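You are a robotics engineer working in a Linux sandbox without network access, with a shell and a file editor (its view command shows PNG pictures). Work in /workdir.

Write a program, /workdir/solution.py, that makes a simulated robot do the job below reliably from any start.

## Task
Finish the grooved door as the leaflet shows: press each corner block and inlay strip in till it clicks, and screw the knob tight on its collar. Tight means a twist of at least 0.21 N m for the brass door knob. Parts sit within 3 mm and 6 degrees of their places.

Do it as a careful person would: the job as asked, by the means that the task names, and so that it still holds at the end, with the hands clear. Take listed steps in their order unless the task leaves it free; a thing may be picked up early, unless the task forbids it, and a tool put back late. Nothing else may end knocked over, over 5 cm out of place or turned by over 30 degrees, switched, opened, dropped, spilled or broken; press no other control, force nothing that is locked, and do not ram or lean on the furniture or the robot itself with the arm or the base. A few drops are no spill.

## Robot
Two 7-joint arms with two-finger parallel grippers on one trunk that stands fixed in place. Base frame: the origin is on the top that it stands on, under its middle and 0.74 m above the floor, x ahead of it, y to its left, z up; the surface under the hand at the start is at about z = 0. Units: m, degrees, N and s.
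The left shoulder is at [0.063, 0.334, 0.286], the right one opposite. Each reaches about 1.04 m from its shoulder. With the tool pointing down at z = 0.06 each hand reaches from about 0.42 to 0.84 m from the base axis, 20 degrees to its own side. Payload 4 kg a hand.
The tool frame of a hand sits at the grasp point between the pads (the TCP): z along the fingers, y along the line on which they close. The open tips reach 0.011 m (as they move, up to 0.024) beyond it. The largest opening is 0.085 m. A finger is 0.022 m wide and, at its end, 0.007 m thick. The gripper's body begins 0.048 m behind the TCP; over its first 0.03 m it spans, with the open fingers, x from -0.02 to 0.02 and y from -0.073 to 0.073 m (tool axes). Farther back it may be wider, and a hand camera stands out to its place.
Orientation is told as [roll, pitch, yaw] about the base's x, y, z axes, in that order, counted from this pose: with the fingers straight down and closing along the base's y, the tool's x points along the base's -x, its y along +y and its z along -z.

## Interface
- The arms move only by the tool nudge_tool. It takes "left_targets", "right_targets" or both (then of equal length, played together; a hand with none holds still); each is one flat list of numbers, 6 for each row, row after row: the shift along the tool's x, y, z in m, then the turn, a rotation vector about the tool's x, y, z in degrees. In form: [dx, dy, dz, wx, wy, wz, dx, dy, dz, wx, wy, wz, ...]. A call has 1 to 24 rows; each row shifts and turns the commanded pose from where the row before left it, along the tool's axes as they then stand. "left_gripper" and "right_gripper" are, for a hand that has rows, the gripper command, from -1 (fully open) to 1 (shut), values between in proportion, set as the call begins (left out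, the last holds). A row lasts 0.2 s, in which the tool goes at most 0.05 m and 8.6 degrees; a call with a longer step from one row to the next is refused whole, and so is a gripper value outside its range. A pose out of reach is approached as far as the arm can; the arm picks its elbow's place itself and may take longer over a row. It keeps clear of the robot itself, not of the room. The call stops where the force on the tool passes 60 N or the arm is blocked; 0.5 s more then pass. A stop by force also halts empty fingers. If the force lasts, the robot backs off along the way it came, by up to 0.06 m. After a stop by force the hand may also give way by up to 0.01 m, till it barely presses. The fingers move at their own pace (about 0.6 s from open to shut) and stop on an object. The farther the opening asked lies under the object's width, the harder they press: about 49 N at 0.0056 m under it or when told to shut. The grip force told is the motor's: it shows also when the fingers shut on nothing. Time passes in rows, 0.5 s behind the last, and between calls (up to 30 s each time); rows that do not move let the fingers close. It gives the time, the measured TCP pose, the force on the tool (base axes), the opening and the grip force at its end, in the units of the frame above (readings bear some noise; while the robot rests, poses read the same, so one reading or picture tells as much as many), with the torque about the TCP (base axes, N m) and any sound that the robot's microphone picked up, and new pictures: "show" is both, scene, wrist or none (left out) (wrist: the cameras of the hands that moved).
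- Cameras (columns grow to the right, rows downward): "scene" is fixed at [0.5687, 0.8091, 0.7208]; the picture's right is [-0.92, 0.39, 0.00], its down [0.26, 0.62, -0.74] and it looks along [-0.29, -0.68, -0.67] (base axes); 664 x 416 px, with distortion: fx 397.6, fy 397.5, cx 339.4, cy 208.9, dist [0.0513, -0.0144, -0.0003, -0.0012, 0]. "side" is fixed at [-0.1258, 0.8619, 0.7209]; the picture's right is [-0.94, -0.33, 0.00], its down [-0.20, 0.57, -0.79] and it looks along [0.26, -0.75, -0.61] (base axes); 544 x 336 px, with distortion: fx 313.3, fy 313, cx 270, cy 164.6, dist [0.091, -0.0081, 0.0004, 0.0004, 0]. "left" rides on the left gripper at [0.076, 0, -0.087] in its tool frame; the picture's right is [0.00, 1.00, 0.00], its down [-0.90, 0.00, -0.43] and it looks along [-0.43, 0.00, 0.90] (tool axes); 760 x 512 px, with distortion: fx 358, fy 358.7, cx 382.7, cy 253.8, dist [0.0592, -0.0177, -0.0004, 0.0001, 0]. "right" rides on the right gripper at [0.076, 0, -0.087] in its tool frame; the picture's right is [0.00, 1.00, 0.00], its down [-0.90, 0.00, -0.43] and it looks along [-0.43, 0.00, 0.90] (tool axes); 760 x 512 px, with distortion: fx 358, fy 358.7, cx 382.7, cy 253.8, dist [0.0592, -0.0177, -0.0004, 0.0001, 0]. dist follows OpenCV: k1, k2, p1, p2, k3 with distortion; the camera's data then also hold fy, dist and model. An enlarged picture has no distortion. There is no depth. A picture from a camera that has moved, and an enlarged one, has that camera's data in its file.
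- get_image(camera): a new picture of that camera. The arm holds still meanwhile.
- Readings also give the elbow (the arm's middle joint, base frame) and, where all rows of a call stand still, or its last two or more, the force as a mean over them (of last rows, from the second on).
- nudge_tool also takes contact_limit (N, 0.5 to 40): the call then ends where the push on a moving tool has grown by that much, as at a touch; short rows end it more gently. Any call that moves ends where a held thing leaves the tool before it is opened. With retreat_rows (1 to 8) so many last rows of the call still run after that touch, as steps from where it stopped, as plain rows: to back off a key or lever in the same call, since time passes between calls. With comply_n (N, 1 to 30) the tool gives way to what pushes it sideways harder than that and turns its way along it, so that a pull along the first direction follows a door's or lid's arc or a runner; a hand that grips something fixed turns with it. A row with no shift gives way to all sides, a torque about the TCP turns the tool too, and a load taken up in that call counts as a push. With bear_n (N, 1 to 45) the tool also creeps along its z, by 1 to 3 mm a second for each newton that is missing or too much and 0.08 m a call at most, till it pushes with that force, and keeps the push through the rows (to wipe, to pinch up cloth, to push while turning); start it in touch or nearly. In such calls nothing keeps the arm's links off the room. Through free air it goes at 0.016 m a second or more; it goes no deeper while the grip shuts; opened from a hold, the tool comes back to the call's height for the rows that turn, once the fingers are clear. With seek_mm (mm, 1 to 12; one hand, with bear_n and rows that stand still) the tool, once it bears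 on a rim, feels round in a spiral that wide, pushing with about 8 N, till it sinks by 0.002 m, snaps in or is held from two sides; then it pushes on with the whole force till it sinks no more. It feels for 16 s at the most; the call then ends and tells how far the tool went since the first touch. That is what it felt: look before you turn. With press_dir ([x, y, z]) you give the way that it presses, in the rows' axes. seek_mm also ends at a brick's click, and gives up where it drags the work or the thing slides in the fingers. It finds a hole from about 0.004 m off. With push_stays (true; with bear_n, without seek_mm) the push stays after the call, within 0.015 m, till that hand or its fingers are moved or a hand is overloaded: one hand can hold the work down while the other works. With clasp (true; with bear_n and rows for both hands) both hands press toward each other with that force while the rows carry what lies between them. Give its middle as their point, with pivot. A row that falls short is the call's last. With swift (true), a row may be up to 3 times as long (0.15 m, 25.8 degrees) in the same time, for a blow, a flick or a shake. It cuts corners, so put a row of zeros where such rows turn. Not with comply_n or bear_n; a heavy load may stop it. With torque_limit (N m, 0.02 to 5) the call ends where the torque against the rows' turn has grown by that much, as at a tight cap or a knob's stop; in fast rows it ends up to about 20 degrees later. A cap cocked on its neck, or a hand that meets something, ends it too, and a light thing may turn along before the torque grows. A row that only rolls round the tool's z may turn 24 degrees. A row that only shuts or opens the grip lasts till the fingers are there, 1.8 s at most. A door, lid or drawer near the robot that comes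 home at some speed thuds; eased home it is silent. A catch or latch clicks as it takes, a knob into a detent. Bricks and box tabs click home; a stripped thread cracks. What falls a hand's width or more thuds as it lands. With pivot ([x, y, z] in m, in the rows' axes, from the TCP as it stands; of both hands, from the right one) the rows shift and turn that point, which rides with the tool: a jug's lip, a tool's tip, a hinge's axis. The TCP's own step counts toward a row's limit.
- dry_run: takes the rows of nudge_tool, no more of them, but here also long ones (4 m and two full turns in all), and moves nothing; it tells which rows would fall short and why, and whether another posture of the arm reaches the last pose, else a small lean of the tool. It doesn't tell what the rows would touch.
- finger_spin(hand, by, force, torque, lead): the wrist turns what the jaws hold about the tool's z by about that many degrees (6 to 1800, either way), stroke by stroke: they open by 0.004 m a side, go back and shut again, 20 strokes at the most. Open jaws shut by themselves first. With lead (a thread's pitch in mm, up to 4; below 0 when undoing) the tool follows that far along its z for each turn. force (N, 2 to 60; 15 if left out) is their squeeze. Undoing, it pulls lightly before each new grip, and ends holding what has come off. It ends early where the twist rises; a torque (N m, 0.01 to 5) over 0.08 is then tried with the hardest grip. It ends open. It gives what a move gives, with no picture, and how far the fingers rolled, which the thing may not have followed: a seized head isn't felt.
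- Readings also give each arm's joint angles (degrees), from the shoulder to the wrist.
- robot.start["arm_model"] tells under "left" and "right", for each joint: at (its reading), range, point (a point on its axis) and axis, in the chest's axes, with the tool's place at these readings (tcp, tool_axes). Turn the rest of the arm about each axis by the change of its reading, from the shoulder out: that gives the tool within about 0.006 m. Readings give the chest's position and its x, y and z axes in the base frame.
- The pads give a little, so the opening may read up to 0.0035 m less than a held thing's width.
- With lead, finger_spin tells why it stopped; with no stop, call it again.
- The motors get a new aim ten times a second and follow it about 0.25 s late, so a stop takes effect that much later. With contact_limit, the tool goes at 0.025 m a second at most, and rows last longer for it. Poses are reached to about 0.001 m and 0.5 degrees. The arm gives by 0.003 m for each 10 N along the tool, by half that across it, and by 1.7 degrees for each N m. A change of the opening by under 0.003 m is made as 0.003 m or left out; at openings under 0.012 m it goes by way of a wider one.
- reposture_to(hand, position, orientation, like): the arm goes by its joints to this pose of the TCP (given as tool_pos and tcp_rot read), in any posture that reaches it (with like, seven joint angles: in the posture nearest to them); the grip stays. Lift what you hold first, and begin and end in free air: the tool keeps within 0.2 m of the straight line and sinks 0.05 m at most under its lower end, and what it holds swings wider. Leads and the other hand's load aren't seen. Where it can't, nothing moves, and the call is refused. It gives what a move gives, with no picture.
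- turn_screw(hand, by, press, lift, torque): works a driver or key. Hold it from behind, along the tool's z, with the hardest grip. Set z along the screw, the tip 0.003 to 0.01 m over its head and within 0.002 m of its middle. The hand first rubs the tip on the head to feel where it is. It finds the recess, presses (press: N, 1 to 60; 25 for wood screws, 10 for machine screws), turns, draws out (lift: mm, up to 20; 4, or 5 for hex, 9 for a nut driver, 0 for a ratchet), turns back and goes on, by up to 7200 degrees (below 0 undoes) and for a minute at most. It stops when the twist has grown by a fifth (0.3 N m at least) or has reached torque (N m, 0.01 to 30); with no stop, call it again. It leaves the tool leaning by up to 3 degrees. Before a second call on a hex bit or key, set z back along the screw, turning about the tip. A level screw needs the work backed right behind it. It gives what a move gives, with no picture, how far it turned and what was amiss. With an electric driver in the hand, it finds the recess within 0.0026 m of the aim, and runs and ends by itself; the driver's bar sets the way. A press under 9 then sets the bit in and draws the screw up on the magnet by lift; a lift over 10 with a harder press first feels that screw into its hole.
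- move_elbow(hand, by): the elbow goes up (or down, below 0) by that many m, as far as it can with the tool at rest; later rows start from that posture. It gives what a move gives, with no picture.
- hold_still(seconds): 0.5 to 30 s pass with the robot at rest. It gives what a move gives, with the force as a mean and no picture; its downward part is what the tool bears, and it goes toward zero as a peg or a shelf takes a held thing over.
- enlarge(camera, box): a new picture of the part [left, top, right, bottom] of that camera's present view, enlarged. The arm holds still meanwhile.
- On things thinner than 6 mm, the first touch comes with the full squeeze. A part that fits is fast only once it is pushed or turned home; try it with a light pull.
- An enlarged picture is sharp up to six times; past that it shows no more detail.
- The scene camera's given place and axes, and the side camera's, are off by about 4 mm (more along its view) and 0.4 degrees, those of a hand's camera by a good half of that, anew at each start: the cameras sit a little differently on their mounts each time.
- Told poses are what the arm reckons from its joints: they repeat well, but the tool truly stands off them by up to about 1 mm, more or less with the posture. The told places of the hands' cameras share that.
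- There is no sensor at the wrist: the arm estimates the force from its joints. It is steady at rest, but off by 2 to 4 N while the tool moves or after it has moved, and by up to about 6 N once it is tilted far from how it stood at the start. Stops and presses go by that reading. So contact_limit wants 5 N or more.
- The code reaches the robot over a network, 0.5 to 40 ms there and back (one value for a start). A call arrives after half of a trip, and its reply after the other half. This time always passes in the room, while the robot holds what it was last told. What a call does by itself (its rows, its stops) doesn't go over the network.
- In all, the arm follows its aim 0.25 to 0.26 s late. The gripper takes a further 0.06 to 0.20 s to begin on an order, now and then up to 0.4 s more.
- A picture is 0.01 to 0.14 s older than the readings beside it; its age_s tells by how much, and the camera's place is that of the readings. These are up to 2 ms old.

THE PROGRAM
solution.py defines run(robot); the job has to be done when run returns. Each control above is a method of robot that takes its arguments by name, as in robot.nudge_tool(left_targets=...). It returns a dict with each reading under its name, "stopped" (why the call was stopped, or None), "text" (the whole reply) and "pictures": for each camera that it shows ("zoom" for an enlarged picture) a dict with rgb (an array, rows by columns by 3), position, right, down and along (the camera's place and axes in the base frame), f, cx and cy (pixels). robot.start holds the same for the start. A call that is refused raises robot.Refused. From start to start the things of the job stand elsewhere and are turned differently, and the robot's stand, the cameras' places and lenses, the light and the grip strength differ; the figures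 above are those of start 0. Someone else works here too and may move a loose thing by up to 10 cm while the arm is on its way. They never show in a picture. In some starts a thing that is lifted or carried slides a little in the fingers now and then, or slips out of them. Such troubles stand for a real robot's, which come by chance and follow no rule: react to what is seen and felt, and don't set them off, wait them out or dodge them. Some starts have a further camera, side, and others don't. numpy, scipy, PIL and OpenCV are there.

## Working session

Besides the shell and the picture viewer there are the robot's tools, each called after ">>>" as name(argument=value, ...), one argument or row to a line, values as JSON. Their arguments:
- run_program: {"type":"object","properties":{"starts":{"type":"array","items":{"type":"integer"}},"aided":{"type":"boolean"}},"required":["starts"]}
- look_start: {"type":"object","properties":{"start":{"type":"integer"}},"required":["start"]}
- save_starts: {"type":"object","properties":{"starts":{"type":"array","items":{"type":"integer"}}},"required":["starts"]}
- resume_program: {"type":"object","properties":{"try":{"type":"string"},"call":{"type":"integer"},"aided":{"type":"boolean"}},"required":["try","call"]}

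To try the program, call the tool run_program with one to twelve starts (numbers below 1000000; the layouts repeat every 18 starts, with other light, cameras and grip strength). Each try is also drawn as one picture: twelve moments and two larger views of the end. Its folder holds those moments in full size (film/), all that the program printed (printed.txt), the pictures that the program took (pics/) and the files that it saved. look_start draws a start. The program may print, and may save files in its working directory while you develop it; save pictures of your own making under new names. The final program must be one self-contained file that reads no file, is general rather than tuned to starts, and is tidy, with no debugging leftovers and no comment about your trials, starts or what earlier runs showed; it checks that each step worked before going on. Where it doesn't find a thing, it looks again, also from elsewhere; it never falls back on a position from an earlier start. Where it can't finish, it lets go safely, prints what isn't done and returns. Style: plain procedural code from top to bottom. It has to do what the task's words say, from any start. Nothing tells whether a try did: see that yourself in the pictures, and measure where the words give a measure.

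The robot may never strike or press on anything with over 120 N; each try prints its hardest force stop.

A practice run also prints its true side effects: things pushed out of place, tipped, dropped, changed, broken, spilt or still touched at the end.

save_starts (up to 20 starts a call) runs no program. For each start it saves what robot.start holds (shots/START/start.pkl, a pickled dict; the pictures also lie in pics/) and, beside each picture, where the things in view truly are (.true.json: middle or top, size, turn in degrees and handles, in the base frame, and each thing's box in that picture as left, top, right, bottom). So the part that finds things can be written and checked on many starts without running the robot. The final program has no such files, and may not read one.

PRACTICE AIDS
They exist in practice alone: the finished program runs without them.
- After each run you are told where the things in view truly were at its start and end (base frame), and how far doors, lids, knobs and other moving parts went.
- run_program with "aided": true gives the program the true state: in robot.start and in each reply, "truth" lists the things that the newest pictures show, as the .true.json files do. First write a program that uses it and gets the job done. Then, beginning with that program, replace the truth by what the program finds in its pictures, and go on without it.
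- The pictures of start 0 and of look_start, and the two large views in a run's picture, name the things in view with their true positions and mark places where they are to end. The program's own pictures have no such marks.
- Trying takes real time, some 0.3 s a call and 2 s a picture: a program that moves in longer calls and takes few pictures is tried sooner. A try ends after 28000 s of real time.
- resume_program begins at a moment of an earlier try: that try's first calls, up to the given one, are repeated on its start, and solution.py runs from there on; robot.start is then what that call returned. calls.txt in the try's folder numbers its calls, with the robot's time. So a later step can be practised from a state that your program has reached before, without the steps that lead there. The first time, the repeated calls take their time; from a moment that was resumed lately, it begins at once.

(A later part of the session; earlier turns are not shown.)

```bash
cd /workdir; cat dev/src/40_motion.py dev/src/50_vision.py
```

```text
# ---------------------------------------------------------------- moving

def tool_pose(hand):
    pose = shift(*S.reading[hand + "_tool_pos"])
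    pose[:3, :3] = Rotation.from_euler("xyz", S.reading[hand + "_tcp_rot"], degrees=True).as_matrix()
    return pose @ DOWN


def joints_of(hand):
    return np.array(S.reading[hand + "_joint angles"], float)


def opening_of(hand):
    return float(np.clip(S.reading[hand + "_grip_width"], 0, WIDEST))


def force_on(hand):
    return np.array(S.reading[hand + "_force"], float)


def command(control, **arguments):
    """Runs one of the robot's controls, keeps its readings and counts the snaps heard."""
    try:
        S.reading = getattr(S.robot, control)(**arguments)
    except S.robot.Refused as refusal:
        raise Trouble("%s was refused: %s" % (control, refusal))
    S.snaps += sum(line.count("snap") for line in S.reading["text"].splitlines() if line.startswith("heard"))
    return S.reading


def nudge(hand, rows, **options):
    """Plays rows of steps; tells whether a stop ended them."""
    for first in range(0, len(rows), 24):
        flat = [float(value) for row in rows[first:first + 24] for value in row]
        if command("nudge_tool", **{hand + "_targets": flat}, **options)["stopped"]:
            return True
    return False


def rows_through(hand, poses, stride=0.048):
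    """Rows that take the tool from where it is through the poses, in straight lines."""
    poses = [tool_pose(hand)] + poses_through(tool_pose(hand), poses, stride)
    return [step_between(a, b) for a, b in zip(poses, poses[1:])]


def is_at(hand, pose, distance, angle):
    error = step_between(tool_pose(hand), pose)
    return norm(error[:3]) <= distance and norm(error[3:]) <= angle


def move_through(hand, poses, stride=0.048, **options):
    """Straight moves that must not be stopped."""
    if nudge(hand, rows_through(hand, poses, stride), **options):
        raise Trouble("the %s hand was stopped: %s" % (hand, S.reading["stopped"]))


def move(hand, pose, stride=0.03, **options):
    move_through(hand, [pose], stride, **options)


def move_exactly(hand, pose, distance=0.0007, angle=0.4):
    for _ in range(4):
        if is_at(hand, pose, distance, angle):
            return
        move(hand, pose)
    if not is_at(hand, pose, 0.004, 2):
        raise Trouble("the %s hand did not get to its place" % hand)


def rise(hand, height):
    """Lifts the tool straight up, also when it was pressing."""
    goal = shift(0, 0, height) @ tool_pose(hand)
    move(hand, goal, 0.015)
    if goal[2, 3] - tool_pose(hand)[2, 3] > 0.004:
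        move(hand, goal)


def has_lost_load(hand):
    return bool(S.load[hand]) and opening_of(hand) < S.load[hand].width - 0.006


def check_load(hand):
    if has_lost_load(hand):
        raise Trouble("the %s slipped out of the fingers" % S.load[hand].kind)


def back_off():
    """After a mishap: notes what the hands still hold, and draws them away from whatever they are at."""
    command("hold_still", seconds=1)
    for hand in HANDS:
        if has_lost_load(hand):
            S.load[hand], S.lost_at = None, tool_pose(hand)[:3, 3]
        elif S.load[hand]:
            S.load[hand].mishaps += 1
    for hand in sorted(HANDS, key=lambda hand: bool(S.load[hand])):
        if tool_pose(hand)[2, 3] < 0.075:
            nudge(hand, rows_through(hand, [shift(0, 0, 0.045) @ tool_pose(hand)], 0.015))
        elif not S.load[hand] and norm(tool_pose(hand)[:3, 3] - tool_pose(OTHER[hand])[:3, 3]) < 0.2:
            nudge(hand, [np.array([0, 0, -0.015, 0, 0, 0])] * 3)


def set_opening(hand, opening):
    """Opens or shuts the fingers, and waits until they rest."""
    for _ in range(3):
        before = opening_of(hand)
        if abs(before - opening) < 0.0012:
            return
        nudge(hand, [np.zeros(6)], **{hand + "_gripper": float(np.clip(1 - 2 * opening / WIDEST, -1, 1))})
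        if abs(opening_of(hand) - before) < 0.0003:
            return


def poses_along(hand, route):
    """Tool poses, a row apart, along straight lines in the joints."""
    poses = []
    for start, end in zip(route, route[1:]):
        fine = forward(hand, np.linspace(start, end, 13))[1]
        steps = np.array([step_between(a, b) for a, b in zip(fine, fine[1:])])
        count = int(np.ceil(12 * max(norm(steps[:, :3], axis=1).max() / 0.044, norm(steps[:, 3:], axis=1).max() / 7.8)))
        poses += list(forward(hand, np.linspace(start, end, max(count, 1) + 1))[1][1:])
    return poses


def take_posture(hand, joints):
    """Moves an arm by its joints, or by rows along the same way if the robot declines that."""
    pose = forward(hand, joints)[1][0]
    angles = Rotation.from_matrix((pose @ DOWN)[:3, :3]).as_euler("xyz", degrees=True)
    try:
        command("reposture_to", hand=hand, position=pose[:3, 3].tolist(), orientation=angles.tolist(), like=joints.tolist())
    except Trouble:
        move_through(hand, poses_along(hand, [joints_of(hand), joints]))
    if S.reading["stopped"]:
        raise Trouble("the %s hand was stopped: %s" % (hand, S.reading["stopped"]))


def travel(posture):
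    """Takes an arm through free air to a posture: by rows where they lead it well, else by its joints."""
    hand = posture.hand
    route = [joints_of(hand)] + plan_route(hand, posture.joints)
    poses = poses_along(hand, route)
    postures = follow(hand, route[0], poses + poses_through(poses[-1], posture.poses))
    way, work = postures[:len(poses)], postures[len(poses):]
    low, high = S.arms[hand].limits.T
    if ((postures > np.minimum(low, route[0] - 1)) & (postures < np.maximum(high, route[0] + 1))).all() \
            and np.abs(way[-1] - posture.joints).max() < 60 and passage_check(hand, posture.joints)(way) \
            and clearance(hand, work).min() > min(posture.gap, 0.02) - 0.003:
        move_through(hand, poses)
    else:
        for start, end in zip(route, route[1:]):
            for joints in joint_line(start, end, 60)[1:]:
                take_posture(hand, joints)
    move_exactly(hand, posture.poses[0], 0.004, 2)


def find_parking(hand):
    """A posture well out to the arm's own side."""
    outwards = 1 if hand == "left" else -1
    for bearing, height in product((60, 45, 30, 15, 0, -15), (0.2, 0.34)):
        pose = shift(*S.arms[hand].points[0, :2], height) @ turn(Z, outwards * bearing) @ shift(0.3) @ turn(Z, 180) @ DOWN
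        joints = inverse(hand, pose)[len(SWIVELS) // 2]
        centres, radii = spheres(hand, joints, finger_spheres(WIDEST))
        if np.isfinite(joints).all() and (distance_to(tall_things(), centres[0]) - radii).min() > 0.03:
            return SimpleNamespace(hand=hand, joints=joints, poses=[pose], gap=0.03)
    return SimpleNamespace(hand=hand, joints=joints_of(hand), poses=[tool_pose(hand)], gap=0.0)


def is_parked(hand):
    return is_at(hand, S.parking[hand].poses[0], 0.02, 10)


def park(hand):
    if not is_parked(hand):
        travel(S.parking[hand])


def go_alone(posture):
    """Takes an arm to a posture, with the other one out of its way."""
    park(OTHER[posture.hand])
    travel(posture)


# ---------------------------------------------------------------- pictures and fitting shapes to them

CELL = 0.002


def make_view(picture, hand=None):
    """A picture with its camera's pose, ready for measuring."""
    camera = np.eye(4)
    camera[:3] = np.column_stack([picture[key] for key in ("right", "down", "along", "position")])
    camera[:3, :3] = Rotation.from_matrix(camera[:3, :3]).as_matrix()
    rgb = np.asarray(picture["rgb"], np.float32)
    view = SimpleNamespace(rgb=rgb, tone=cv2.GaussianBlur(np.log(rgb + 30), (0, 0), 0.8), camera=camera, hand=hand,
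                           focal=np.array([picture["f"], picture.get("fy", picture["f"])]),
                           centre=np.array([picture["cx"], picture["cy"]]) - 0.5,
                           distortion=np.array(picture.get("dist", np.zeros(5)), float))
    if hand:
        view.tool = tool_pose(hand)
        view.camera = view.tool @ S.mount[hand]
        own = arm_solids(hand)
        view.blockers = own[:2] + own[4:] + arm_solids(OTHER[hand]) + MAST
    else:
        view.blockers = arm_solids("left") + arm_solids("right") + MAST
    view.eye = view.camera[:3, 3]
    return view


def project(view, points):
    """Pixels and depths of points."""
    local = (points - view.eye) @ view.camera[:3, :3]
    depth = np.maximum(local[..., 2], 1e-3)
    x, y = np.clip(local[..., 0] / depth, -2, 2), np.clip(local[..., 1] / depth, -2, 2)
    k1, k2, p1, p2, _ = view.distortion
    r2 = np.minimum(x * x + y * y, 2.5)
    radial = 1 + k1 * r2 + k2 * r2 * r2
    bent = np.stack([x * radial + 2 * p1 * x * y + p2 * (r2 + 2 * x * x),
                     y * radial + 2 * p2 * x * y + p1 * (r2 + 2 * y * y)], -1)
    return bent * view.focal + view.centre, depth


def in_picture(view, pixels, border=3):
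    return ((pixels > border) & (pixels < np.array(view.rgb.shape[1::-1]) - 1 - border)).all(-1)


def sample(image, pixels):
    flat = pixels.reshape(len(pixels), -1, 2).astype(np.float32)
    values = cv2.remap(image, flat, None, cv2.INTER_LINEAR, borderMode=cv2.BORDER_REPLICATE)
    return values.reshape(pixels.shape[:-1] + image.shape[2:])


def visible_edges(shape, pose, view, blockers):
    """Points and directions of the shape's edges that the view can show."""
    eye = place(inv(pose), view.eye)
    sight = eye - shape.points
    front, next_front = (shape.faces * sight).sum(1) > 0, (shape.next_faces * sight).sum(1) > 0
    points = place(pose, shape.points)
    keep = np.where(shape.smooth, front != next_front, front | next_front) & in_picture(view, project(view, points)[0])
    keep[keep] = ~hidden(shape.solids, shape.points[keep], eye, -5e-5)
    keep[keep] = ~hidden(blockers, points[keep], view.eye, 3e-4)
    return points[keep], shape.tangents[keep] @ pose[:3, :3].T


def nearby_edges(view, points, tangents, reach, count=6):
    """Searches across each model edge for edges in the picture.

    Gives the direction of the search in space, the offsets and strengths of what was found, and a pixel's size.
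    """
    pixels, depth = project(view, points)
    along = project(view, points + 1e-4 * tangents)[0] - pixels
    along /= norm(along, axis=1, keepdims=True) + 1e-12
    across = along[:, ::-1] * [-1, 1]
    pixel_size = depth / view.focal[0]
    span = int(np.clip(reach / np.median(pixel_size), 4, 70))
    grid = (pixels[:, None, None] + np.arange(-span, span + 1)[:, None, None] * across[:, None, None]
            + np.array([-3, -1.5, 0, 1.5, 3])[:, None] * along[:, None, None])
    tones = sample(view.tone, grid)
    profile = tones.mean(2)
    slope = norm(profile[:, 2:] - profile[:, :-2], axis=-1) / 2
    slant = norm(tones[:, 1:-1, -1] - tones[:, 1:-1, 0], axis=-1) / 6
    before, peak, after = slope[:, :-2], slope[:, 1:-1], slope[:, 2:]
    sharpness = np.where((peak > before) & (peak >= after), np.maximum(peak - slant[:, 1:-1], 0), 0)
    offsets = np.arange(2 - span, span - 1) + np.clip((before - after) / (2 * (before - 2 * peak + after) - 1e-9), -1, 1)
    best = np.argsort(-sharpness, 1)[:, :count]
    pad = ((0, 0), (0, count - best.shape[1]))
    sharpness = np.pad(np.take_along_axis(sharpness, best, 1), pad)
    offsets = np.pad(np.take_along_axis(offsets, best, 1), pad) * pixel_size[:, None]
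    slope_of_ray = (((pixels - view.centre) / view.focal) * across).sum(1)
    direction = np.c_[across, -slope_of_ray] @ view.camera[:3, :3].T
    return direction, offsets, sharpness ** 2 / (sharpness ** 2 + 0.018 ** 2), pixel_size


def fit(shape, pose, views, spread, blurs, axes=None, blockers=()):
    """Moves a shape until its edges lie on edges in the views.

    spread holds the first guess's uncertainty in shifts along and turns about the axes; blurs are the stages'
    tolerances, from coarse to fine. The result tells the pose, which share of the visible edges was found, and a
    score that grows with what was found and falls with what was missed.
    """
    axes = np.eye(3) if axes is None else axes[:3, :3]
    spread = np.maximum(np.r_[spread[:3], np.radians(spread[3:])], 1e-7)
    total = np.zeros(6)
    random = np.random.default_rng(0)
    for blur in blurs:
        middle = place(pose, shape.middle)
        found = []
        for view in views:
            points, tangents = visible_edges(shape, pose, view, view.blockers + list(blockers))
            if len(points):
                direction, *rest = nearby_edges(view, points, tangents, 5 * blur)
                found.append((np.c_[direction @ axes, np.cross(points - middle, direction) @ axes], *rest))
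        if sum(len(each[0]) for each in found) < 8:
            return SimpleNamespace(pose=pose, share=0.0, score=0.0, count=0)
        lever, offsets, strength, pixel_size = (np.concatenate(each) for each in zip(*found))
        width = np.maximum(blur, 0.7 * pixel_size)[:, None]

        def closeness(expected):
            return strength * np.exp(-0.5 * ((offsets - expected[..., None]) / width) ** 2)

        trials = random.normal(size=(150, 6)) * np.minimum(spread, 2 * blur / (np.abs(lever).max(0) + 1e-9))
        trials[0] = 0
        merit = closeness(trials @ lever.T).max(-1).sum(1) - (((trials + total) / spread) ** 2).sum(1)
        step = trials[merit.argmax()]
        for _ in range(5):
            weights = closeness(lever @ step) ** 2
            aim = (weights * offsets).sum(1) / (weights.sum(1) + 1e-9)
            trust = np.sqrt(weights.max(1)) / width[:, 0] ** 2
            step = np.linalg.solve(lever.T @ (lever * trust[:, None]) + np.diag(2 / spread ** 2),
                                   lever.T @ (trust * aim) - 2 * total / spread ** 2)
        total += step
        pose = shift(*(middle + axes @ step[:3])) @ turn(axes @ np.degrees(step[3:]), 1.0) @ shift(*-middle) @ pose
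    support = closeness(lever @ step).max(-1)
    return SimpleNamespace(pose=pose, share=support.mean(), score=(support - 0.3).sum(), count=len(support))


def best_fit(shape, guesses, *arguments):
    return max((fit(shape, guess, *arguments) for guess in guesses), key=lambda result: result.score)


def slope_map(views, area, height, colour):
    """Which way a colour grows across a level area, as the views show it together; views from above count most."""
    xs, ys = (np.arange(low, high, CELL) for low, high in area)
    points = np.stack(np.broadcast_arrays(xs[None], ys[:, None], height), -1)
    coarse = points[::4, ::4]
    slopes, weights = np.zeros((len(ys), len(xs), 2), np.float32), np.full((len(ys), len(xs), 1), 0.002, np.float32)
    for view in views:
        valid = in_picture(view, project(view, coarse)[0], 6)
        valid[valid] = ~hidden(view.blockers + S.leaflet, coarse[valid], view.eye, 0.002)
        if valid.any():
            steepness = (view.eye[2] - height) / norm(view.eye - coarse, axis=-1)
            weight = (cv2.erode(valid.astype(np.uint8), np.ones((2, 2))) * steepness ** 8).repeat(4, 0).repeat(4, 1)
            plan = cv2.GaussianBlur(sample(view.tone @ np.float32(colour), project(view, points)[0]), (0, 0), 0.9)
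            slope = np.stack(np.gradient(plan)[::-1], -1)
            weight = weight[:len(ys), :len(xs), None]
            slopes += weight * slope / np.sqrt((slope ** 2).sum(-1, keepdims=True) + 0.03 ** 2)
            weights += weight
    return slopes / weights


def match_outline(views, area, height, colour, size, yaws, count=1):
    """The places in an area where a rectangle (two sizes) or a disc (one) stands out by its colour, the best first."""
    if len(size) == 1:
        sides = [(normal, [normal * size[0] / 2]) for normal in lathe((0, 1), sides=16)]
    else:
        sides = [(sign * normal, (sign * normal / 2 + np.outer(np.linspace(-0.4, 0.4, samples), along)) * [*size, 0])
                 for sign in (-1, 1) for normal, along, samples in
                 ((X, Y, 3 + int(size[1] / 0.015)), (Y, X, 3 + int(size[0] / 0.015)))]
    slopes = slope_map(views, area, height, colour)
    rows, columns = slopes.shape[:2]
    reach = int(norm(size) / 2 / CELL) + 2
    slope_x, slope_y = (np.pad(slopes[..., k], reach) for k in (0, 1))
    best, best_yaw = np.full((rows, columns), -1, np.float32), np.zeros((rows, columns))
    for yaw in yaws:
        response, turned = np.zeros_like(best), turn(Z, yaw)
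        for normal, points in sides:
            inwards = -place(turned, normal) / len(points) / len(sides)
            rise = cv2.addWeighted(slope_x, inwards[0], slope_y, inwards[1], 0)
            for column, row, _ in np.round(place(turned, points) / CELL).astype(int) + reach:
                response += rise[row:row + rows, column:column + columns]
        best_yaw[response > best] = yaw
        best = np.maximum(best, response)
    matches = []
    for _ in range(count):
        row, column = np.unravel_index(best.argmax(), best.shape)
        pose = shift(area[0][0] + column * CELL, area[1][0] + row * CELL) @ turn(Z, best_yaw[row, column])
        matches.append(SimpleNamespace(pose=pose, height=height, response=float(best[row, column])))
        ends = place(pose, np.outer([-0.5, 0.5], X) * (size[0] - size[-1]))[:, :2] - [area[0][0], area[1][0]]
        cv2.line(best, *np.round(ends / CELL).astype(int).tolist(), -1.0, int(1.3 * size[-1] / CELL))
    return matches
```

```bash
cd /workdir; cat dev/src/52_finding.py dev/src/55_looking.py
```

```text
# ---------------------------------------------------------------- finding things in pictures

# Mixes of the red, green and blue tones that make a material stand out.
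BRASS, SILVER, STEEL, DARK, WHITE, LAMINATE = ((0.9, 0.5, -1), (-0.3, 0, 1.2), (-1.2, 0, 0.2), (-0.3, -0.4, -0.3),
                                               (0, 0, 1), (1.5, -1.5, 0))

# How each kind of part looks from above: the height of its outline on the table, its colour, size and turns.
OUTLINES = {"block": (0.012, BRASS, (0.025, 0.025), np.arange(0, 90, 10)),
            "knob": (0.022, BRASS, (0.031,), [0]),
            "collar": (0.006, STEEL, (0.035,), [0]),
            "long strip": (0.011, SILVER, (0.215, 0.014), np.arange(0, 180, 2.5)),
            "short strip": (0.011, SILVER, (0.111, 0.014), np.arange(0, 180, 4)),
            "brass strip": (0.011, BRASS, (0.150, 0.014), np.arange(0, 180, 3))}


def tipped(degrees, directions):
    return [turn(Z, direction) @ turn(X, degrees) for direction in directions]


# The ways in which a part can lie: first the usual ones, then the rare ones.
QUARTERS = np.arange(0, 360, 90)
STRIP_RESTS = ([turn(X, roll) for roll in (0, 90, -90, 180)], [turn(X, roll) for roll in (30, -30, 60, -60, 135, -135)])
RESTS = {"block": ([np.eye(4), turn(X, 180)] + tipped(37, QUARTERS),
                   tipped(90, QUARTERS) + tipped(65, QUARTERS) + tipped(135, QUARTERS) + tipped(37, QUARTERS + 45)
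                   + [turn(Z, -45) @ pose @ turn(Z, 45) for pose in tipped(30, QUARTERS)]),
         "knob": ([np.eye(4), turn(X, 180)], tipped(90, range(0, 360, 30)) + tipped(60, range(0, 360, 45))),
         "collar": ([np.eye(4)], tipped(25, range(0, 360, 60)) + tipped(50, range(0, 360, 60))),
         **{kind: STRIP_RESTS for kind in STRIP_LENGTH}}


def middle_of(part):
    return place(part.pose, SHAPES[part.kind].middle)


def spine_of(part):
    """Points along the middle of a part."""
    along = np.outer(np.linspace(-0.5, 0.5, 21), X) * STRIP_LENGTH.get(part.kind, 0)
    return place(part.pose, SHAPES[part.kind].middle + along)


def overlap(part, other):
    return min(distance_to(solids_of([a]), spine_of(b)[1:-1]).min() for a, b in ((part, other), (other, part))) < 0.002


def still_needed(kind):
    return sum(each == kind for each, _ in SEATS[S.done:])


def ground_under(point):
    """The height of the table, a board or the door at a place."""
    low = np.array([[point[0], point[1], 0.001]])
    if distance_to(moved(S.door, [DOOR_SLAB]), low)[0] < 0:
        return DOOR_TOP
    return BOARD_TOP if distance_to(board_solids(), low)[0] < 0 else 0.0


def resting_poses(kind, seen, yaw, rests, eye):
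    """Poses in which a part would lie on the ground, or stand in a slot, and show at the point seen from the eye."""
    shape, ground, poses = SHAPES[kind], ground_under(seen), []
    for rest in rests:
        axes = turn(Z, yaw) @ rest
        heights = place(axes, shape.corners)[:, 2]
        feet = [ground]
        if ground > 0 and rest[2, 2] > 0.99 and kind not in ("knob", "collar"):
            feet = [ground - TENON] + feet * (kind == "block")
        for foot in feet:
            spot = seen + (eye - seen) * (foot + 0.75 * np.ptp(heights) - seen[2]) / (eye[2] - seen[2])
            poses.append(shift(*(spot - place(axes, shape.middle))[:2], foot - heights.min()) @ axes)
    return poses


def find_parts(views, area, least=0.68):
    """Roughly where the views show loose parts in an area, but for places at which a close look found none."""
    candidates = []
    for kind, (height, colour, size, yaws) in OUTLINES.items():
        for lift in (0, 0.012) if still_needed(kind) else ():
            for match in match_outline(views, area, height + lift, colour, size, yaws, 7):
                seen, yaw = match.pose[:3, 3] + (height + lift) * Z, heading(match.pose[:3, 0])
                eye = min((view.eye for view in views), key=lambda eye: norm(eye - seen))
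                pose = resting_poses(kind, seen, yaw, [np.eye(4)], eye)[0]
                merit = match.response + 0.9 * max(0, size[0] - 0.111) - 0.04 * (lift > 0 and ground_under(seen) == 0)
                candidates.append(SimpleNamespace(kind=kind, pose=pose, seen=seen, yaw=yaw, merit=merit, failures=0))
    parts = []
    for part in sorted(candidates, key=lambda part: -part.merit):
        ruled_out = [other for other in S.ruled_out if other.kind == part.kind and part.merit < other.merit + 0.05]
        if part.merit > least and sum(other.kind == part.kind for other in parts) < still_needed(part.kind) \
                and not any(overlap(part, other) for other in parts + seated_parts() + ruled_out):
            parts.append(part)
    return parts


def recognise(kind, part, views):
    """Fits a kind of part to close views of a roughly known one, trying the ways in which it can lie."""
    blockers = moved(S.door, [DOOR_SLAB]) + board_solids() + S.leaflet
    best = SimpleNamespace(score=-np.inf)
    for rests, freedom in zip(RESTS[kind], (0.1, 1.0)):
        spread = [0.006, 0.004, 0.003 * freedom, 12 * freedom, 12 * freedom, 3 if kind in STRIP_LENGTH else 12]
        result = best_fit(SHAPES[kind], resting_poses(kind, part.seen, part.yaw, rests, views[0].eye), views, spread,
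                          [0.002, 0.001, 0.0005, 0.00025], turn(Z, part.yaw), blockers)
        if result.score > best.score + 6:
            best = result
        if best.share > 0.7:
            break
    return best


def table_area():
    corners = place(S.door, box(TABLE_X, TABLE_Y, [0]))
    return np.column_stack([corners.min(0) + 0.01, corners.max(0) - 0.01])[:2]


def find_boards(views):
    """The two boards, one beyond each end of the door."""
    xs, (low, high) = table_area()
    found = {}
    for (kind, shape), (end, ys) in product(BOARDS.items(), enumerate([(low, S.door[1, 3] - 0.19), (S.door[1, 3] + 0.19, high)])):
        match, = match_outline(views, (xs, ys), BOARD_TOP, DARK, np.ptp(shape.corners, axis=0)[:2],
                               heading(S.door[:3, 0]) + np.arange(-16, 17, 2))
        nearest = sorted(views, key=lambda view: norm(view.eye - match.pose[:3, 3]))[:4]
        found[kind, end] = best_fit(shape, [match.pose @ shift(0, aside) for aside in np.arange(-0.024, 0.025, 0.008)],
                                    nearest, [0.004, 0.004, 0, 0, 0, 1.5], [0.0015, 0.0007])
        found[kind, end].kind = kind
    pairs = [[found[kind, end] for kind, end in zip(BOARDS, ends)] for ends in ((0, 1), (1, 0))]
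    return [board for board in max(pairs, key=lambda pair: pair[0].share + pair[1].share) if board.share > 0.3]


def find_door(views):
    """The door's pose, or None."""
    match, = match_outline(views, ((-0.1, 0.75), (-0.65, 0.65)), DOOR_TOP, LAMINATE, (0.216, 0.38), np.arange(-30, 31, 2))
    result = fit(DOOR, match.pose, views, [0.006, 0.006, 0, 0, 0, 2], [0.003, 0.002, 0.001])
    return result.pose if match.response > 0.22 and match.response + result.share > 0.7 else None


def find_leaflet(views):
    """The leaflet's pose, found by its white margin, or None."""
    poses = [S.door @ turn(Z, yaw) for yaw in range(-12, 13, 2)]
    places = box(np.arange(0.11, 0.28, 0.005), np.arange(-0.2, 0.201, 0.01), [0]) @ S.door[:3, :3].T
    rim = LEAFLET.points[::4]
    inwards = np.cross(LEAFLET.tangents[::4], np.cross(*np.diff(LEAFLET_FACE[:3], axis=0)))
    inwards *= 0.005 / norm(inwards, axis=1, keepdims=True)
    merit = np.zeros((len(poses), len(places)))
    for view, (index, pose) in product(views, enumerate(poses)):
        inner, outer = (project(view, place(pose, rim + side * inwards) + places[:, None])[0] for side in (1, -1))
        contrast = sample(view.tone, inner)[..., 2] - sample(view.tone, outer)[..., 2]
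        merit[index] += (np.tanh(contrast / 0.4) * in_picture(view, inner) * in_picture(view, outer)).mean(1)
    index, spot = np.unravel_index(merit.argmax(), merit.shape)
    result = fit(LEAFLET, shift(*places[spot]) @ poses[index], views, [0.004, 0.006, 0, 0, 0, 1.5], [0.002, 0.001])
    return result.pose if result.share > 0.3 else None


# ---------------------------------------------------------------- looking

def lens_at(hand, pose):
    """What a hand's camera would see with the tool at a pose."""
    camera = pose @ S.mount[hand]
    return SimpleNamespace(**{**vars(S.lens[hand]), "camera": camera, "eye": camera[:3, 3]})


def look(hand, points=None, margin=0.015):
    """A picture from a hand's camera; enlarged round the points if any are given."""
    if points is not None:
        lens = lens_at(hand, tool_pose(hand))
        pixels, depth = project(lens, points)
        size = np.array(lens.rgb.shape[1::-1], float)
        border = margin * lens.focal[0] / np.median(depth)
        low, high = np.clip(pixels.min(0) - border, 0, size), np.clip(pixels.max(0) + border, 0, size)
        half = size / 2 * max(((high - low) / size).max(), 0.2)
        if half[0] < 0.4 * size[0]:
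            middle = np.clip((low + high) / 2, half, size - half)
            corners = [int(value) for value in np.r_[middle - half, middle + half]]
            return make_view(S.robot.enlarge(camera=hand, box=corners)["pictures"]["zoom"], hand)
    return make_view(S.robot.get_image(camera=hand)["pictures"][hand], hand)


def corners_of(part):
    return place(part.pose, SHAPES[part.kind].corners)


def calibrate_camera(hand):
    """Finds where the camera really sits on the hand from how it sees the open fingers."""
    a, tip = opening_of(hand) / 2, tip_depth(opening_of(hand))
    outline = [(side * x, z) for side in (-1, 1) for x, z in ((0.0109, tip - 0.0372), (0.0109, tip - 0.0021), (0.0088, tip))]
    pads = make_shape(*[np.array([(x, side * y, z) for x, z in outline for y in ys])
                        for side in (-1, 1) for ys in ((a, a + 0.0015), (a + 0.0015, a + 0.0066))])
    view = look(hand)
    view.blockers = []
    result = best_fit(pads, [view.tool @ shift(0, 0, z) for z in (-0.004, 0, 0.004)], [view],
                      [0.003] * 3 + [0.01] * 3, [0.002, 0.001, 5e-4, 2e-4, 1e-4], view.tool)
    if result.share > 0.45:
        S.mount[hand] = inv(result.pose) @ view.camera


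def camera_pose(hand, eye, yaw, pitch):
    """The tool pose that puts the camera at the eye; the pitch tips the camera's view back towards straight down."""
    axes = turn(Z, yaw) @ turn(Y, pitch) @ DOWN
    return shift(*(eye - place(axes, S.mount[hand][:3, 3]))) @ axes


def reach_cost(hand, point):
    """Prefers the nearer arm, and the one that is at work already."""
    return 2 * norm((point - S.arms[hand].points[0])[:2]) + 0.3 * (not is_parked(OTHER[hand]))


def look_at(target, distance, yaws):
    """Brings the camera of an empty hand to where it sees the target from that far, turned to one of the yaws."""
    choices = []
    for hand, (rank, yaw), (slant, pitch) in product(HANDS, enumerate(yaws), ((20, 0), (15, 20), (35, 0), (0, 15))):
        eye = target + place(turn(Z, yaw) @ turn(Y, -slant), [0, 0, distance])
        if S.load[hand] or hidden(S.leaflet + MAST + trunks(), target[None] + 0.01 * Z, eye, 0.005)[0]:
            continue
        posture = best_posture(hand, [camera_pose(hand, eye, yaw, pitch)], finger_spheres(opening_of(hand)), TRAVEL_FLOOR)
        if posture:
            posture.cost += 0.15 * (rank // 2) + 0.02 * abs(slant - 20) + reach_cost(hand, target)
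            choices.append(posture)
    if not choices:
        raise Trouble("no camera can get a view of the place")
    go_alone(cheapest(choices))
    return cheapest(choices).hand


def table_cells():
    xs, ys = (np.arange(low + 0.04, high - 0.03, 0.025) for low, high in (TABLE_X, TABLE_Y))
    cells = place(S.door, box(xs, ys, [0.01]))
    return cells[distance_to(S.leaflet + MAST + trunks(), cells) > 0.015]


def cells_seen(lens, cells, blockers):
    seen = in_picture(lens, project(lens, cells)[0], 25) & (norm(cells - lens.eye, axis=1) < 1.3 * lens.eye[2])
    seen[seen] = ~hidden(blockers + S.leaflet, cells[seen], lens.eye, 0.005)
    return seen


def look_over(cells, weights, height):
    """Pictures from above that together show the cells, as far as their weights make it worth while."""
    fingers = [solid(piece) for piece in finger_pieces(WIDEST)]
    choices = []
    for _ in range(200):
        eye = cells[S.random.choice(len(cells), p=weights / weights.sum())] + [*S.random.normal(0, 0.04, 2), height]
        hand = "left" if eye[1] + S.random.normal(0, 0.04) > S.door[1, 3] / 2 else "right"
        pose = camera_pose(hand, eye, S.random.uniform(0, 360), S.random.choice([5, 15]))
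        posture = best_posture(hand, [pose], finger_spheres(WIDEST), TRAVEL_FLOOR)
        if posture and posture.cost < 2.5 and not S.load[hand]:
            posture.seen = cells_seen(lens_at(hand, pose), cells, moved(pose, fingers) + MAST + trunks())
            choices.append(posture)
    plan, wanted = [], weights.copy()
    while choices and len(plan) < 12:
        posture = max(choices, key=lambda choice: wanted @ choice.seen / (4 + choice.cost))
        if wanted @ posture.seen < 0.015 * weights.sum():
            break
        plan.append(posture)
        wanted[posture.seen] *= 0.05
    views = []
    for posture in sorted(plan, key=lambda posture: (is_parked(posture.hand), posture.hand, posture.joints[6])):
        try:
            go_alone(posture)
            set_opening(posture.hand, WIDEST)
            if S.mount[posture.hand] is CAMERA_MOUNT:
                calibrate_camera(posture.hand)
            views.append(look(posture.hand))
        except Trouble:
            back_off()
    return views


def locate_door(start):
    """Finds the door in the first pictures, or else from higher up; until then it is taken to lie straight ahead."""
    views = [make_view(picture, name if name in HANDS else None) for name, picture in start["pictures"].items()]
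    for attempt in range(4):
        pose = find_door(views)
        if pose is not None:
            S.door = pose
            return
        hand = HANDS[attempt % 2]
        move(hand, shift(-0.06, 0, max(0.0, 0.4 - tool_pose(hand)[2, 3])) @ tool_pose(hand))
        views += [look(hand), make_view(S.robot.get_image(camera="scene")["pictures"]["scene"])]
    raise Trouble("the door was not found")


def survey():
    """Looks over the table until the leaflet, the boards and all parts that are still needed are found."""
    views = []
    for attempt in range(3):
        cells = table_cells()
        seen = sum(cells_seen(view, cells, view.blockers).astype(float) for view in views) + np.zeros(len(cells))
        views += look_over(cells, 0.1 ** seen, 0.4 - 0.05 * attempt)
        if not views:
            continue
        S.door = fit(DOOR, S.door, views, [0.008, 0.008, 0, 0, 0, 1.5], [0.004, 0.002, 0.001]).pose
        leaflet = find_leaflet(views)
        if leaflet is not None:
            S.leaflet = moved(leaflet, [LEAFLET_BODY])
        S.boards = find_boards(views)
        S.loose = find_parts(views, table_area(), 0.68 - 0.1 * attempt)
        if leaflet is not None and len(S.boards) == len(BOARDS) and len(S.loose) + S.done == len(SEATS):
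            return


def search_near(point):
    """Looks anew at the loose parts round a place."""
    cells = table_cells()
    cells = cells[norm((cells - point)[:, :2], axis=1) < 0.16]
    views = look_over(cells, np.ones(len(cells)), 0.33) if len(cells) else []
    if views:
        table = table_area()
        found = find_parts(views, np.clip(point[:2, None] + [-0.26, 0.26], table[:, :1], table[:, 1:]))
        kept = [part for part in S.loose if norm((middle_of(part) - point)[:2]) > 0.14
                and not any(overlap(part, other) for other in found)]
        S.loose = found + kept


def examine(part):
    """Takes a close look at a roughly known part; tells whether it is there, and then notes just how it lies."""
    turns = (90, 270, 60, 240, 120, 300, 30, 210, 150, 330, 0, 180) if part.kind in STRIP_LENGTH else range(0, 360, 45)
    hand = look_at(middle_of(part), 0.21, part.yaw + np.array(turns))
    view = look(hand, corners_of(part), 0.025)
    kinds = ("block", "knob") if part.kind in ("block", "knob") else (part.kind,)
    results = {kind: recognise(kind, part, [view]) for kind in kinds}
    kind = max(kinds, key=lambda kind: results[kind].score)
    found = SimpleNamespace(kind=kind, pose=results[kind].pose)
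    if results[kind].share < 0.5 or any(overlap(found, other) for other in seated_parts()):
        return False
    part.kind, part.pose, part.view, part.seen = kind, found.pose, view, middle_of(found)
    return True


def find(kind, near):
    """The loose part of a kind that lies nearest to a place, closely examined."""
    for _ in range(6):
        if S.lost_at is not None:
            point, S.lost_at = S.lost_at, None
            search_near(point)
        if not any(part.kind == kind for part in S.loose):
            survey()
        part = min((part for part in S.loose if part.kind == kind), default=None,
                   key=lambda part: norm(middle_of(part) - near) + part.failures)
        if part is None:
            S.ruled_out = []
            break
        if not examine(part):
            S.loose, S.lost_at = [other for other in S.loose if other is not part], middle_of(part)
            S.ruled_out += [part] if part.merit < 0.8 else []
        elif part.kind == kind:
            return part
    raise Trouble("no %s was found" % kind)
```

```bash
cd /workdir; cat dev/src/60_grasping.py
```

```text
# ---------------------------------------------------------------- choosing a grip

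# How low fingers may reach on a part, in its own frame, so that they stay above the door when it is seated.
LOWEST_TIP = {"block": TENON + 0.0015, "collar": 0.0012, "knob": 0.012, **{kind: TENON + 0.0015 for kind in STRIP_LENGTH}}
SYMMETRY = {"block": 90, "collar": 30, "knob": 30, **{kind: 180 for kind in STRIP_LENGTH}}
HOVER, SEAT_HOVER = 0.045, 0.075


def ways_to_hold(kind):
    """For each way: the pads' axes at the middle of the faces held, in the part's frame, and points on those faces."""
    if kind in STRIP_LENGTH:
        reach = STRIP_LENGTH[kind] / 2 - 0.012
        holds = [(shift(x, 0, z) @ turn(X, roll), width, 0.007, 0.004, least)
                 for x in np.linspace(-reach, reach, 1 + 2 * int(reach / 0.01))
                 for roll, z, width, least in ((0, 0.010, 0.012, 0.3), (90, 0.008, 0.016, 0.7))]
        tilts = [side + tilt for side in (0, 180) for tilt in range(-45, 46, 15)]
    else:
        z, width, half_length, half_height, apart = {"block": (0.010, 0.024, 0.012, 0.004, 90), "knob": (0.021, 0.030, 0.001, 0.005, 22.5),
                                                     "collar": (0.004, 0.034, 0.001, 0.004, 22.5)}[kind]
        holds = [(turn(Z, yaw) @ shift(0, 0, z), width, half_length, half_height, 0.15 if kind == "block" else 0.4)
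                 for yaw in np.arange(0, 180, apart)]
        tilts = np.arange(-180, 180, 15)
    ways = []
    for (frame, width, half_length, half_height, least), tilt in product(holds, tilts):
        face = box(np.linspace(-half_length, half_length, 9), [0], np.linspace(-half_height, half_height, 9))
        ways.append(SimpleNamespace(frame=frame @ DOWN @ turn(Y, tilt), width=width, face=place(turn(Y, -tilt), face), least=least))
    return ways


def firmest_grip(kind, way, pose, solids, for_seat):
    """Shifts the pads on a part at a pose to where they hold most of it and keep off the solids; None if they cannot."""
    shifts = box(np.arange(-0.009, 0.0091, 0.003), [0], np.arange(-0.01, 0.0071, 0.0005))
    on_pad = way.face - shifts[:, None]
    held = (np.clip((PAD_HALF_WIDTH - np.abs(on_pad[..., 0])) / 0.003, 0, 1) * np.clip(0.5 - on_pad[..., 2] / 0.001, 0, 1)).mean(1)
    cost = 2 * (1 - held) + 20 * np.abs(shifts[:, 0]) + 10 * np.abs(shifts[:, 2])
    shifts[:, 2] -= tip_depth(way.width)
    tips = place(way.frame, shifts[:, None] + [(x, 0, tip_depth(way.width)) for x in (-PAD_HALF_WIDTH, PAD_HALF_WIDTH)])
    usable = (held >= way.least) & (place(pose, tips)[..., 2].min(1) > 0.0012)
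    if for_seat:
        usable &= tips[..., 2].min(1) > LOWEST_TIP[kind] - 1e-6
    shifts, cost = shifts[usable], cost[usable]

    def gaps(opening, back=0.0):
        return distance_to(solids, place(pose @ way.frame, shifts[:, None] + finger_points(opening) - back * Z)).min(1, initial=1)

    cost = np.where(gaps(way.width) > 0.001, cost, np.inf)
    best = None
    for spare, penalty in ((0.007, 0), (0.0045, 0.3), (0.003, 0.7), (0.002, 1.2)):
        opening = way.width + 2 * spare
        if np.isfinite(cost).any() and (not best or cost.min() + penalty < best.cost):
            free = np.where(np.minimum(gaps(opening), gaps(opening, 0.01)) > 0.001, cost + penalty, np.inf)
            if free.min() < (best.cost if best else np.inf):
                best = SimpleNamespace(tool=way.frame @ shift(*shifts[free.argmin()]), opening=opening, cost=free.min())
    return best


def shows_an_end(hand, load):
    """Whether the hand's camera sees an end of the strip that it holds."""
    lens, ends = lens_at(hand, np.eye(4)), spine_of(SimpleNamespace(kind=load.kind, pose=load.grip))[[0, -1]]
    return (in_picture(lens, project(lens, ends)[0], 20) & (ends[:, 0] > 0.025)).any()


def plan_seating(hand, load, seat):
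    """The posture in which a hand best puts its load on the seat; None if it cannot, held as it is."""
    if lean(-load.grip[2, :3]) > 50 or (load.kind in STRIP_LENGTH and not shows_an_end(hand, load)):
        return None
    solids, choices = things_near((S.door @ seat)[:3, 3]), []
    for yaw in range(0, 360, SYMMETRY[load.kind]):
        goal = S.door @ seat @ turn(Z, yaw) @ inv(load.grip)
        if distance_to(solids, place(goal, finger_points(load.width + 0.006))).min() > -0.0015:
            posture = best_posture(hand, [shift(0, 0, SEAT_HOVER) @ goal, goal])
            if posture:
                lens = lens_at(hand, posture.poses[0])
                door_seen = in_picture(lens, project(lens, place(S.door, DOOR.points))[0], 80).mean()
                posture.seat, posture.cost = seat @ turn(Z, yaw), posture.cost + max(0, 1 - door_seen / 0.25)
                choices.append(posture)
    return cheapest(choices)


def plan_grasp(part, seat):
    """The best hand and grip for a part: one that can take it to its seat, or else one from which to grip it anew."""
    options = []
    for way in ways_to_hold(part.kind):
        slant, off_top, off_middle = lean(-(part.pose @ way.frame)[:3, 2]), lean(-way.frame[:3, 2]), abs(way.frame[0, 3])
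        if slant < 56:
            if off_top < 50:
                options.append((slant / 40 + off_top / 40 + off_middle / 0.05, way, True))
            if part.kind in STRIP_LENGTH:
                options.append((5 + slant / 40 + max(0, 0.043 - off_middle) / 0.015 + off_middle / 0.2, way, False))
            else:
                options.append((6 + slant / 60 + 4 * (off_top > 50) + 4 * (off_top > 140), way, False))
    solids, best = things_near(middle_of(part), part), None
    for base_cost, way, direct in sorted(options, key=lambda option: option[0]):
        if best and base_cost + 1.5 > best.cost:
            break
        grip = firmest_grip(part.kind, way, part.pose, solids, direct)
        for hand, flip in product(HANDS, (0, 180)) if grip else ():
            tool = part.pose @ grip.tool @ turn(Z, flip)
            posture = best_posture(hand, [tool @ shift(0, 0, -HOVER), tool, shift(0, 0, HOVER) @ tool])
            if posture:
                posture.load = SimpleNamespace(kind=part.kind, grip=inv(tool) @ part.pose, width=way.width)
                posture.opening = grip.opening
                posture.cost += base_cost + grip.cost + reach_cost(hand, tool[:3, 3]) - 0.5 + part.failures * S.random.random()
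                if direct and (not best or posture.cost < best.cost):
                    seating = plan_seating(hand, posture.load, seat)
                    posture.cost += 0.5 * seating.cost if seating else np.inf
                if posture.cost < (best.cost if best else np.inf):
                    best = posture
    return best


# ---------------------------------------------------------------- picking up, handing over and setting down

def feel_towards(hand, pose, stride=0.004, limit=8):
    """Moves slowly to a pose and stops at a touch; tells how far from it the tool ended."""
    nudge(hand, rows_through(hand, [pose], stride), contact_limit=limit)
    check_load(hand)
    return norm(tool_pose(hand)[:3, 3] - pose[:3, 3])


def close_on(hand, load):
    """Shuts the fingers; if they do not find the width that they should, they open again."""
    before = opening_of(hand)
    set_opening(hand, 0)
    if not load.width - 0.0045 < opening_of(hand) < load.width + 0.002:
        set_opening(hand, before)
        raise Trouble("the fingers did not close properly on the %s" % load.kind)
    S.load[hand], load.mishaps = load, 0


def let_go(hand, spare=0.004):
    load, S.load[hand] = S.load[hand], None
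    set_opening(hand, load.width + 2 * spare)


def pick_up(part, plan):
    """Grips a part that was just examined, and lifts it."""
    hand, load, shape = plan.hand, plan.load, SHAPES[part.kind]
    set_opening(hand, plan.opening)
    go_alone(plan)
    view, blockers = look(hand, corners_of(part)), moved(S.door, [DOOR_SLAB]) + board_solids()
    both = fit(shape, part.pose, [part.view, view], [0.002, 0.002, 0.0005, 1, 1, 2], [0.001, 0.0005], None, blockers)
    result = fit(shape, both.pose, [view], [0.002, 0.002, 1e-4, 0.2, 0.2, 2], [0.001, 0.0005, 0.00025], None, blockers)
    if result.share < 0.45:
        raise Trouble("the %s is no longer where it was" % part.kind)
    part.pose = result.pose
    tool = part.pose @ inv(load.grip)
    move(hand, tool @ shift(0, 0, -0.026))
    move_exactly(hand, tool @ shift(0, 0, -0.022))
    if feel_towards(hand, tool) > 0.0025:
        raise Trouble("the fingers met something on the way to the %s" % part.kind)
    load.grip = inv(tool_pose(hand)) @ part.pose
    close_on(hand, load)
    S.loose = [other for other in S.loose if other is not part]
    move(hand, shift(0, 0, 0.012) @ tool_pose(hand), 0.004)
    move(hand, shift(0, 0, HOVER) @ tool_pose(hand))
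    check_load(hand)


def see_load(hand, holder, view):
    """Measures in a view how a held part lies now; a part that slid has stayed flat between the pads."""
    load = S.load[holder]
    shape, tool = SHAPES[load.kind], tool_pose(holder)
    spread = [0.004, 0.001, 0.003, 1.5, 5, 1.5] if hand == holder else [0.005, 0.003, 0.004, 1.5, 5, 1.5]
    blurs = [0.002, 0.001, 0.0005, 0.00025, 0.00015]

    def slid(pose, *slides):
        about = tool @ shift(0, 0, 0.02)
        return [about @ shift(x, 0, z) @ turn(Y, angle) @ inv(about) @ pose for x, z, angle in product(*slides)]

    result = fit(shape, tool @ load.grip, [view], spread, blurs, tool)
    if result.share < 0.6:
        result = best_fit(shape, slid(tool @ load.grip, (-0.008, 0, 0.008), (0, 0.004), (-12, 0, 12)), [view], spread, blurs, tool)
    if load.kind in STRIP_LENGTH:
        result = best_fit(shape, slid(result.pose, (-0.002, 0, 0.002), [0], (-2, 0, 2)), [view],
                          [0.002, 0.001, 0.002, 1.5, 2, 1.5], blurs[2:], tool)
    if result.share < 0.4:
        raise Trouble("the %s was not made out in the hand" % load.kind)
    return result.pose


def measure_grip(hand):
    load = S.load[hand]
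    view = look(hand, place(tool_pose(hand) @ load.grip, SHAPES[load.kind].corners))
    load.grip = inv(view.tool) @ see_load(hand, hand, view)
    return view


def plan_handover(giver, seat):
    """Postures in which the other hand can take a strip by the sides of its head, if possible ready for its seat."""
    taker, given, grips = OTHER[giver], S.load[giver], []
    for way, flip in product(ways_to_hold(given.kind), (0, 180)):
        off_top = lean(-way.frame[:3, 2])
        if off_top < 35 and abs(way.frame[0, 3] - inv(given.grip)[0, 3]) > 0.038:
            grip = firmest_grip(given.kind, way, shift(0, 0, 1), [], True)
            load = SimpleNamespace(kind=given.kind, grip=inv(grip.tool @ turn(Z, flip)), width=way.width)
            hand_spheres = np.vstack([HAND_SPHERES, finger_spheres(0.024)])
            gap = (cdist(*(place(inv(each.grip), hand_spheres[:, :3]) for each in (given, load)))
                   - hand_spheres[:, 3] - hand_spheres[:, 3:]).min()
            if gap > 0.008 and shows_an_end(taker, load):
                load.cost = off_top / 20 + abs(way.frame[0, 3]) / 0.03 + 2 * max(0, 1 - gap / 0.025)
                grips.append(load)
    grips = sorted(grips, key=lambda load: load.cost)[:24]
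    for load in grips:
        load.cost += 0 if plan_seating(taker, load, seat) else 10
    choices = []
    for load in sorted(grips, key=lambda load: load.cost)[:4]:
        into_strip = given.grip[2, :3] + load.grip[2, :3]
        level = turn(X, -90 - heading(into_strip[1:])) if norm(into_strip[1:]) > 0.3 else turn(X, 90)
        for _ in range(60):
            spot = S.random.uniform((0.18, -0.2, 0.1), (0.42, 0.2, 0.26))
            pose = shift(*spot) @ turn(Z, S.random.uniform(0, 360)) @ turn(X, S.random.normal(0, 12)) @ level
            giving, taking = pose @ inv(given.grip), pose @ inv(load.grip)
            first = best_posture(giver, [giving, giving @ shift(0, 0, -0.08)], finger_spheres(given.width, given), TRAVEL_FLOOR)
            second = first and best_posture(taker, [taking @ shift(0, 0, -0.05), taking], finger_spheres(0.024), TRAVEL_FLOOR, first)
            if second and off_table(spot[None])[0] < -0.04:
                choices.append(SimpleNamespace(giving=first, taking=second, load=load,
                                               cost=load.cost + first.cost + second.cost + 5 * spot[2]))
        if len(choices) >= 6:
            break
    return cheapest(choices)


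def hand_over(plan):
    """Passes a strip to the other hand."""
    giver, taker, load = plan.giving.hand, plan.taking.hand, plan.load
    set_opening(taker, load.width + 0.016)
    go_alone(plan.giving)
    travel(plan.taking)
    for back in (0.05, 0.022):
        move_exactly(taker, tool_pose(giver) @ S.load[giver].grip @ inv(load.grip) @ shift(0, 0, -back), 0.0015, 0.7)
        S.load[giver].grip = inv(tool_pose(giver)) @ see_load(taker, giver, look(taker))
    strip = tool_pose(giver) @ S.load[giver].grip
    if feel_towards(taker, strip @ inv(load.grip)) > 0.0025:
        raise Trouble("the fingers met something on the way to the %s" % load.kind)
    load.grip = inv(tool_pose(taker)) @ strip
    close_on(taker, load)
    let_go(giver, 0.008)
    move(giver, tool_pose(giver) @ shift(0, 0, -0.08), 0.015)
    check_load(taker)


def set_down(hand):
    """Lays the held part on a free spot that both hands reach, as nearly upright as the grip allows."""
    load, shape = S.load[hand], SHAPES[S.load[hand].kind]
    if load.kind in STRIP_LENGTH:
        rests = [turn(X, roll) for roll in (90, -90, 180, 0)]
    else:
        rests = [np.eye(4)] + [turn(X, 90) @ turn(Z, yaw) for yaw in range(0, 360, SYMMETRY[load.kind])] + [turn(X, 180)]
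    cells = table_cells()
    solids = [planes for planes in things_near(S.door[:3, 3], reach=1.0) if planes is not TABLE_TOP]
    room = np.minimum(distance_to(solids, cells), -off_table(cells) - 0.02)
    cells = cells[np.argsort(np.abs(cells[:, 1]) + 0.5 * np.abs(cells[:, 0] - 0.3) - 10 * np.minimum(room, 0.045))]
    for rest in rests:
        axes = [turn(Z, yaw) @ rest for yaw in range(0, 360, 30)]
        if lean(-(rest @ inv(load.grip))[:3, 2]) > 56:
            continue
        for cell in cells[:80]:
            choices = []
            for each in axes:
                pose = shift(*(cell - place(each, shape.middle))[:2], -place(each, shape.corners)[:, 2].min()) @ each
                tool, spine = pose @ inv(load.grip), spine_of(SimpleNamespace(kind=load.kind, pose=pose))
                fingers = place(tool, finger_points(load.width + 0.012))
                if distance_to(solids, np.vstack([fingers, spine])).min() > 0.012 and fingers[:, 2].min() > -0.001:
                    choices.append(best_posture(hand, [shift(0, 0, HOVER) @ tool, tool, tool @ shift(0, 0, -HOVER)]))
            plan = cheapest(choices)
            if plan:
                go_alone(plan)
                move(hand, shift(0, 0, 0.008) @ plan.poses[1])
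                feel_towards(hand, plan.poses[1], 0.002, 6)
                part = SimpleNamespace(kind=load.kind, pose=tool_pose(hand) @ load.grip, merit=1.0, failures=0)
                part.seen, part.yaw = middle_of(part), heading(part.pose[:3, 0] if abs(part.pose[2, 0]) < 0.7 else part.pose[:3, 1])
                S.loose.append(part)
                let_go(hand, 0.006)
                move(hand, plan.poses[2])
                return
    raise Trouble("no free spot for the %s" % load.kind)


def tips_at(point, yaw, tilt):
    """The tool pose in which the lowest edge of the shut fingers is at a point."""
    axes = turn(Z, yaw) @ turn(Y, tilt) @ DOWN
    points = place(axes, finger_points(0))
    return shift(*(point - points[points[:, 2] < points[:, 2].min() + 1e-4].mean(0))) @ axes


def plan_shove(part, way, distance, obstacles):
    """The posture in which shut fingers best push a part a distance along a level way; None if they cannot."""
    backs, choices, up = np.arange(0.01, 0.14, 0.002), [], shift(0, 0, HOVER)
    for yaw, tilt in product(heading(way) + np.arange(0, 360, 45), (0, 20, -20, 40, -40)):
        tool = tips_at(middle_of(part) - 0.002 * Z, yaw, tilt)
        fingers = place(tool, finger_points(0))
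        back = backs[(distance_to(solids_of([part]), fingers - backs[:, None, None] * way).min(1) > 0.004).argmax()]
        start, end = shift(*(-back * way)) @ tool, shift(*((distance + 0.004 - back) * way)) @ tool
        if distance_to(obstacles, fingers + np.linspace(-back, distance + 0.004 - back, 10)[:, None, None] * way).min() > 0.002:
            choices += [best_posture(hand, [up @ start, start, end, up @ end]) for hand in HANDS]
    return cheapest(choices)


def shove(part, seat):
    """Pushes a part that cannot be gripped where it lies to a place where it can."""
    obstacles = [planes for planes in things_near(middle_of(part), part, 0.3) if planes is not TABLE_TOP]
    spine, pose = spine_of(part), part.pose
    room = min(distance_to(obstacles, spine).min(), SHAPES[part.kind].corners[:, 1].max() + 0.004) - 0.001
    for distance, way in product((0.03, 0.06, 0.1), place(turn(Z, part.yaw), lathe((0, 1), sides=12))):
        track = spine + np.linspace(0, distance, 20)[:, None, None] * way
        is_free = distance_to(obstacles, track).min() > room and off_table(track[-1]).max() < -0.02
        plan = plan_shove(part, way, distance + 0.005, obstacles) if is_free else None
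        part.pose = shift(*(distance * way)) @ pose
        helps = plan and plan_grasp(part, seat)
        part.pose = pose
        if helps:
            go_alone(plan)
            set_opening(plan.hand, 0)
            if feel_towards(plan.hand, plan.poses[1]) < 0.0025:
                part.pose = shift(*((distance + 0.005 - feel_towards(plan.hand, plan.poses[2])) * way)) @ pose
                part.seen = middle_of(part)
                move(plan.hand, shift(*(-0.004 * way)) @ tool_pose(plan.hand))
            rise(plan.hand, HOVER)
            return
    raise Trouble("the %s can be neither gripped nor pushed" % part.kind)
```

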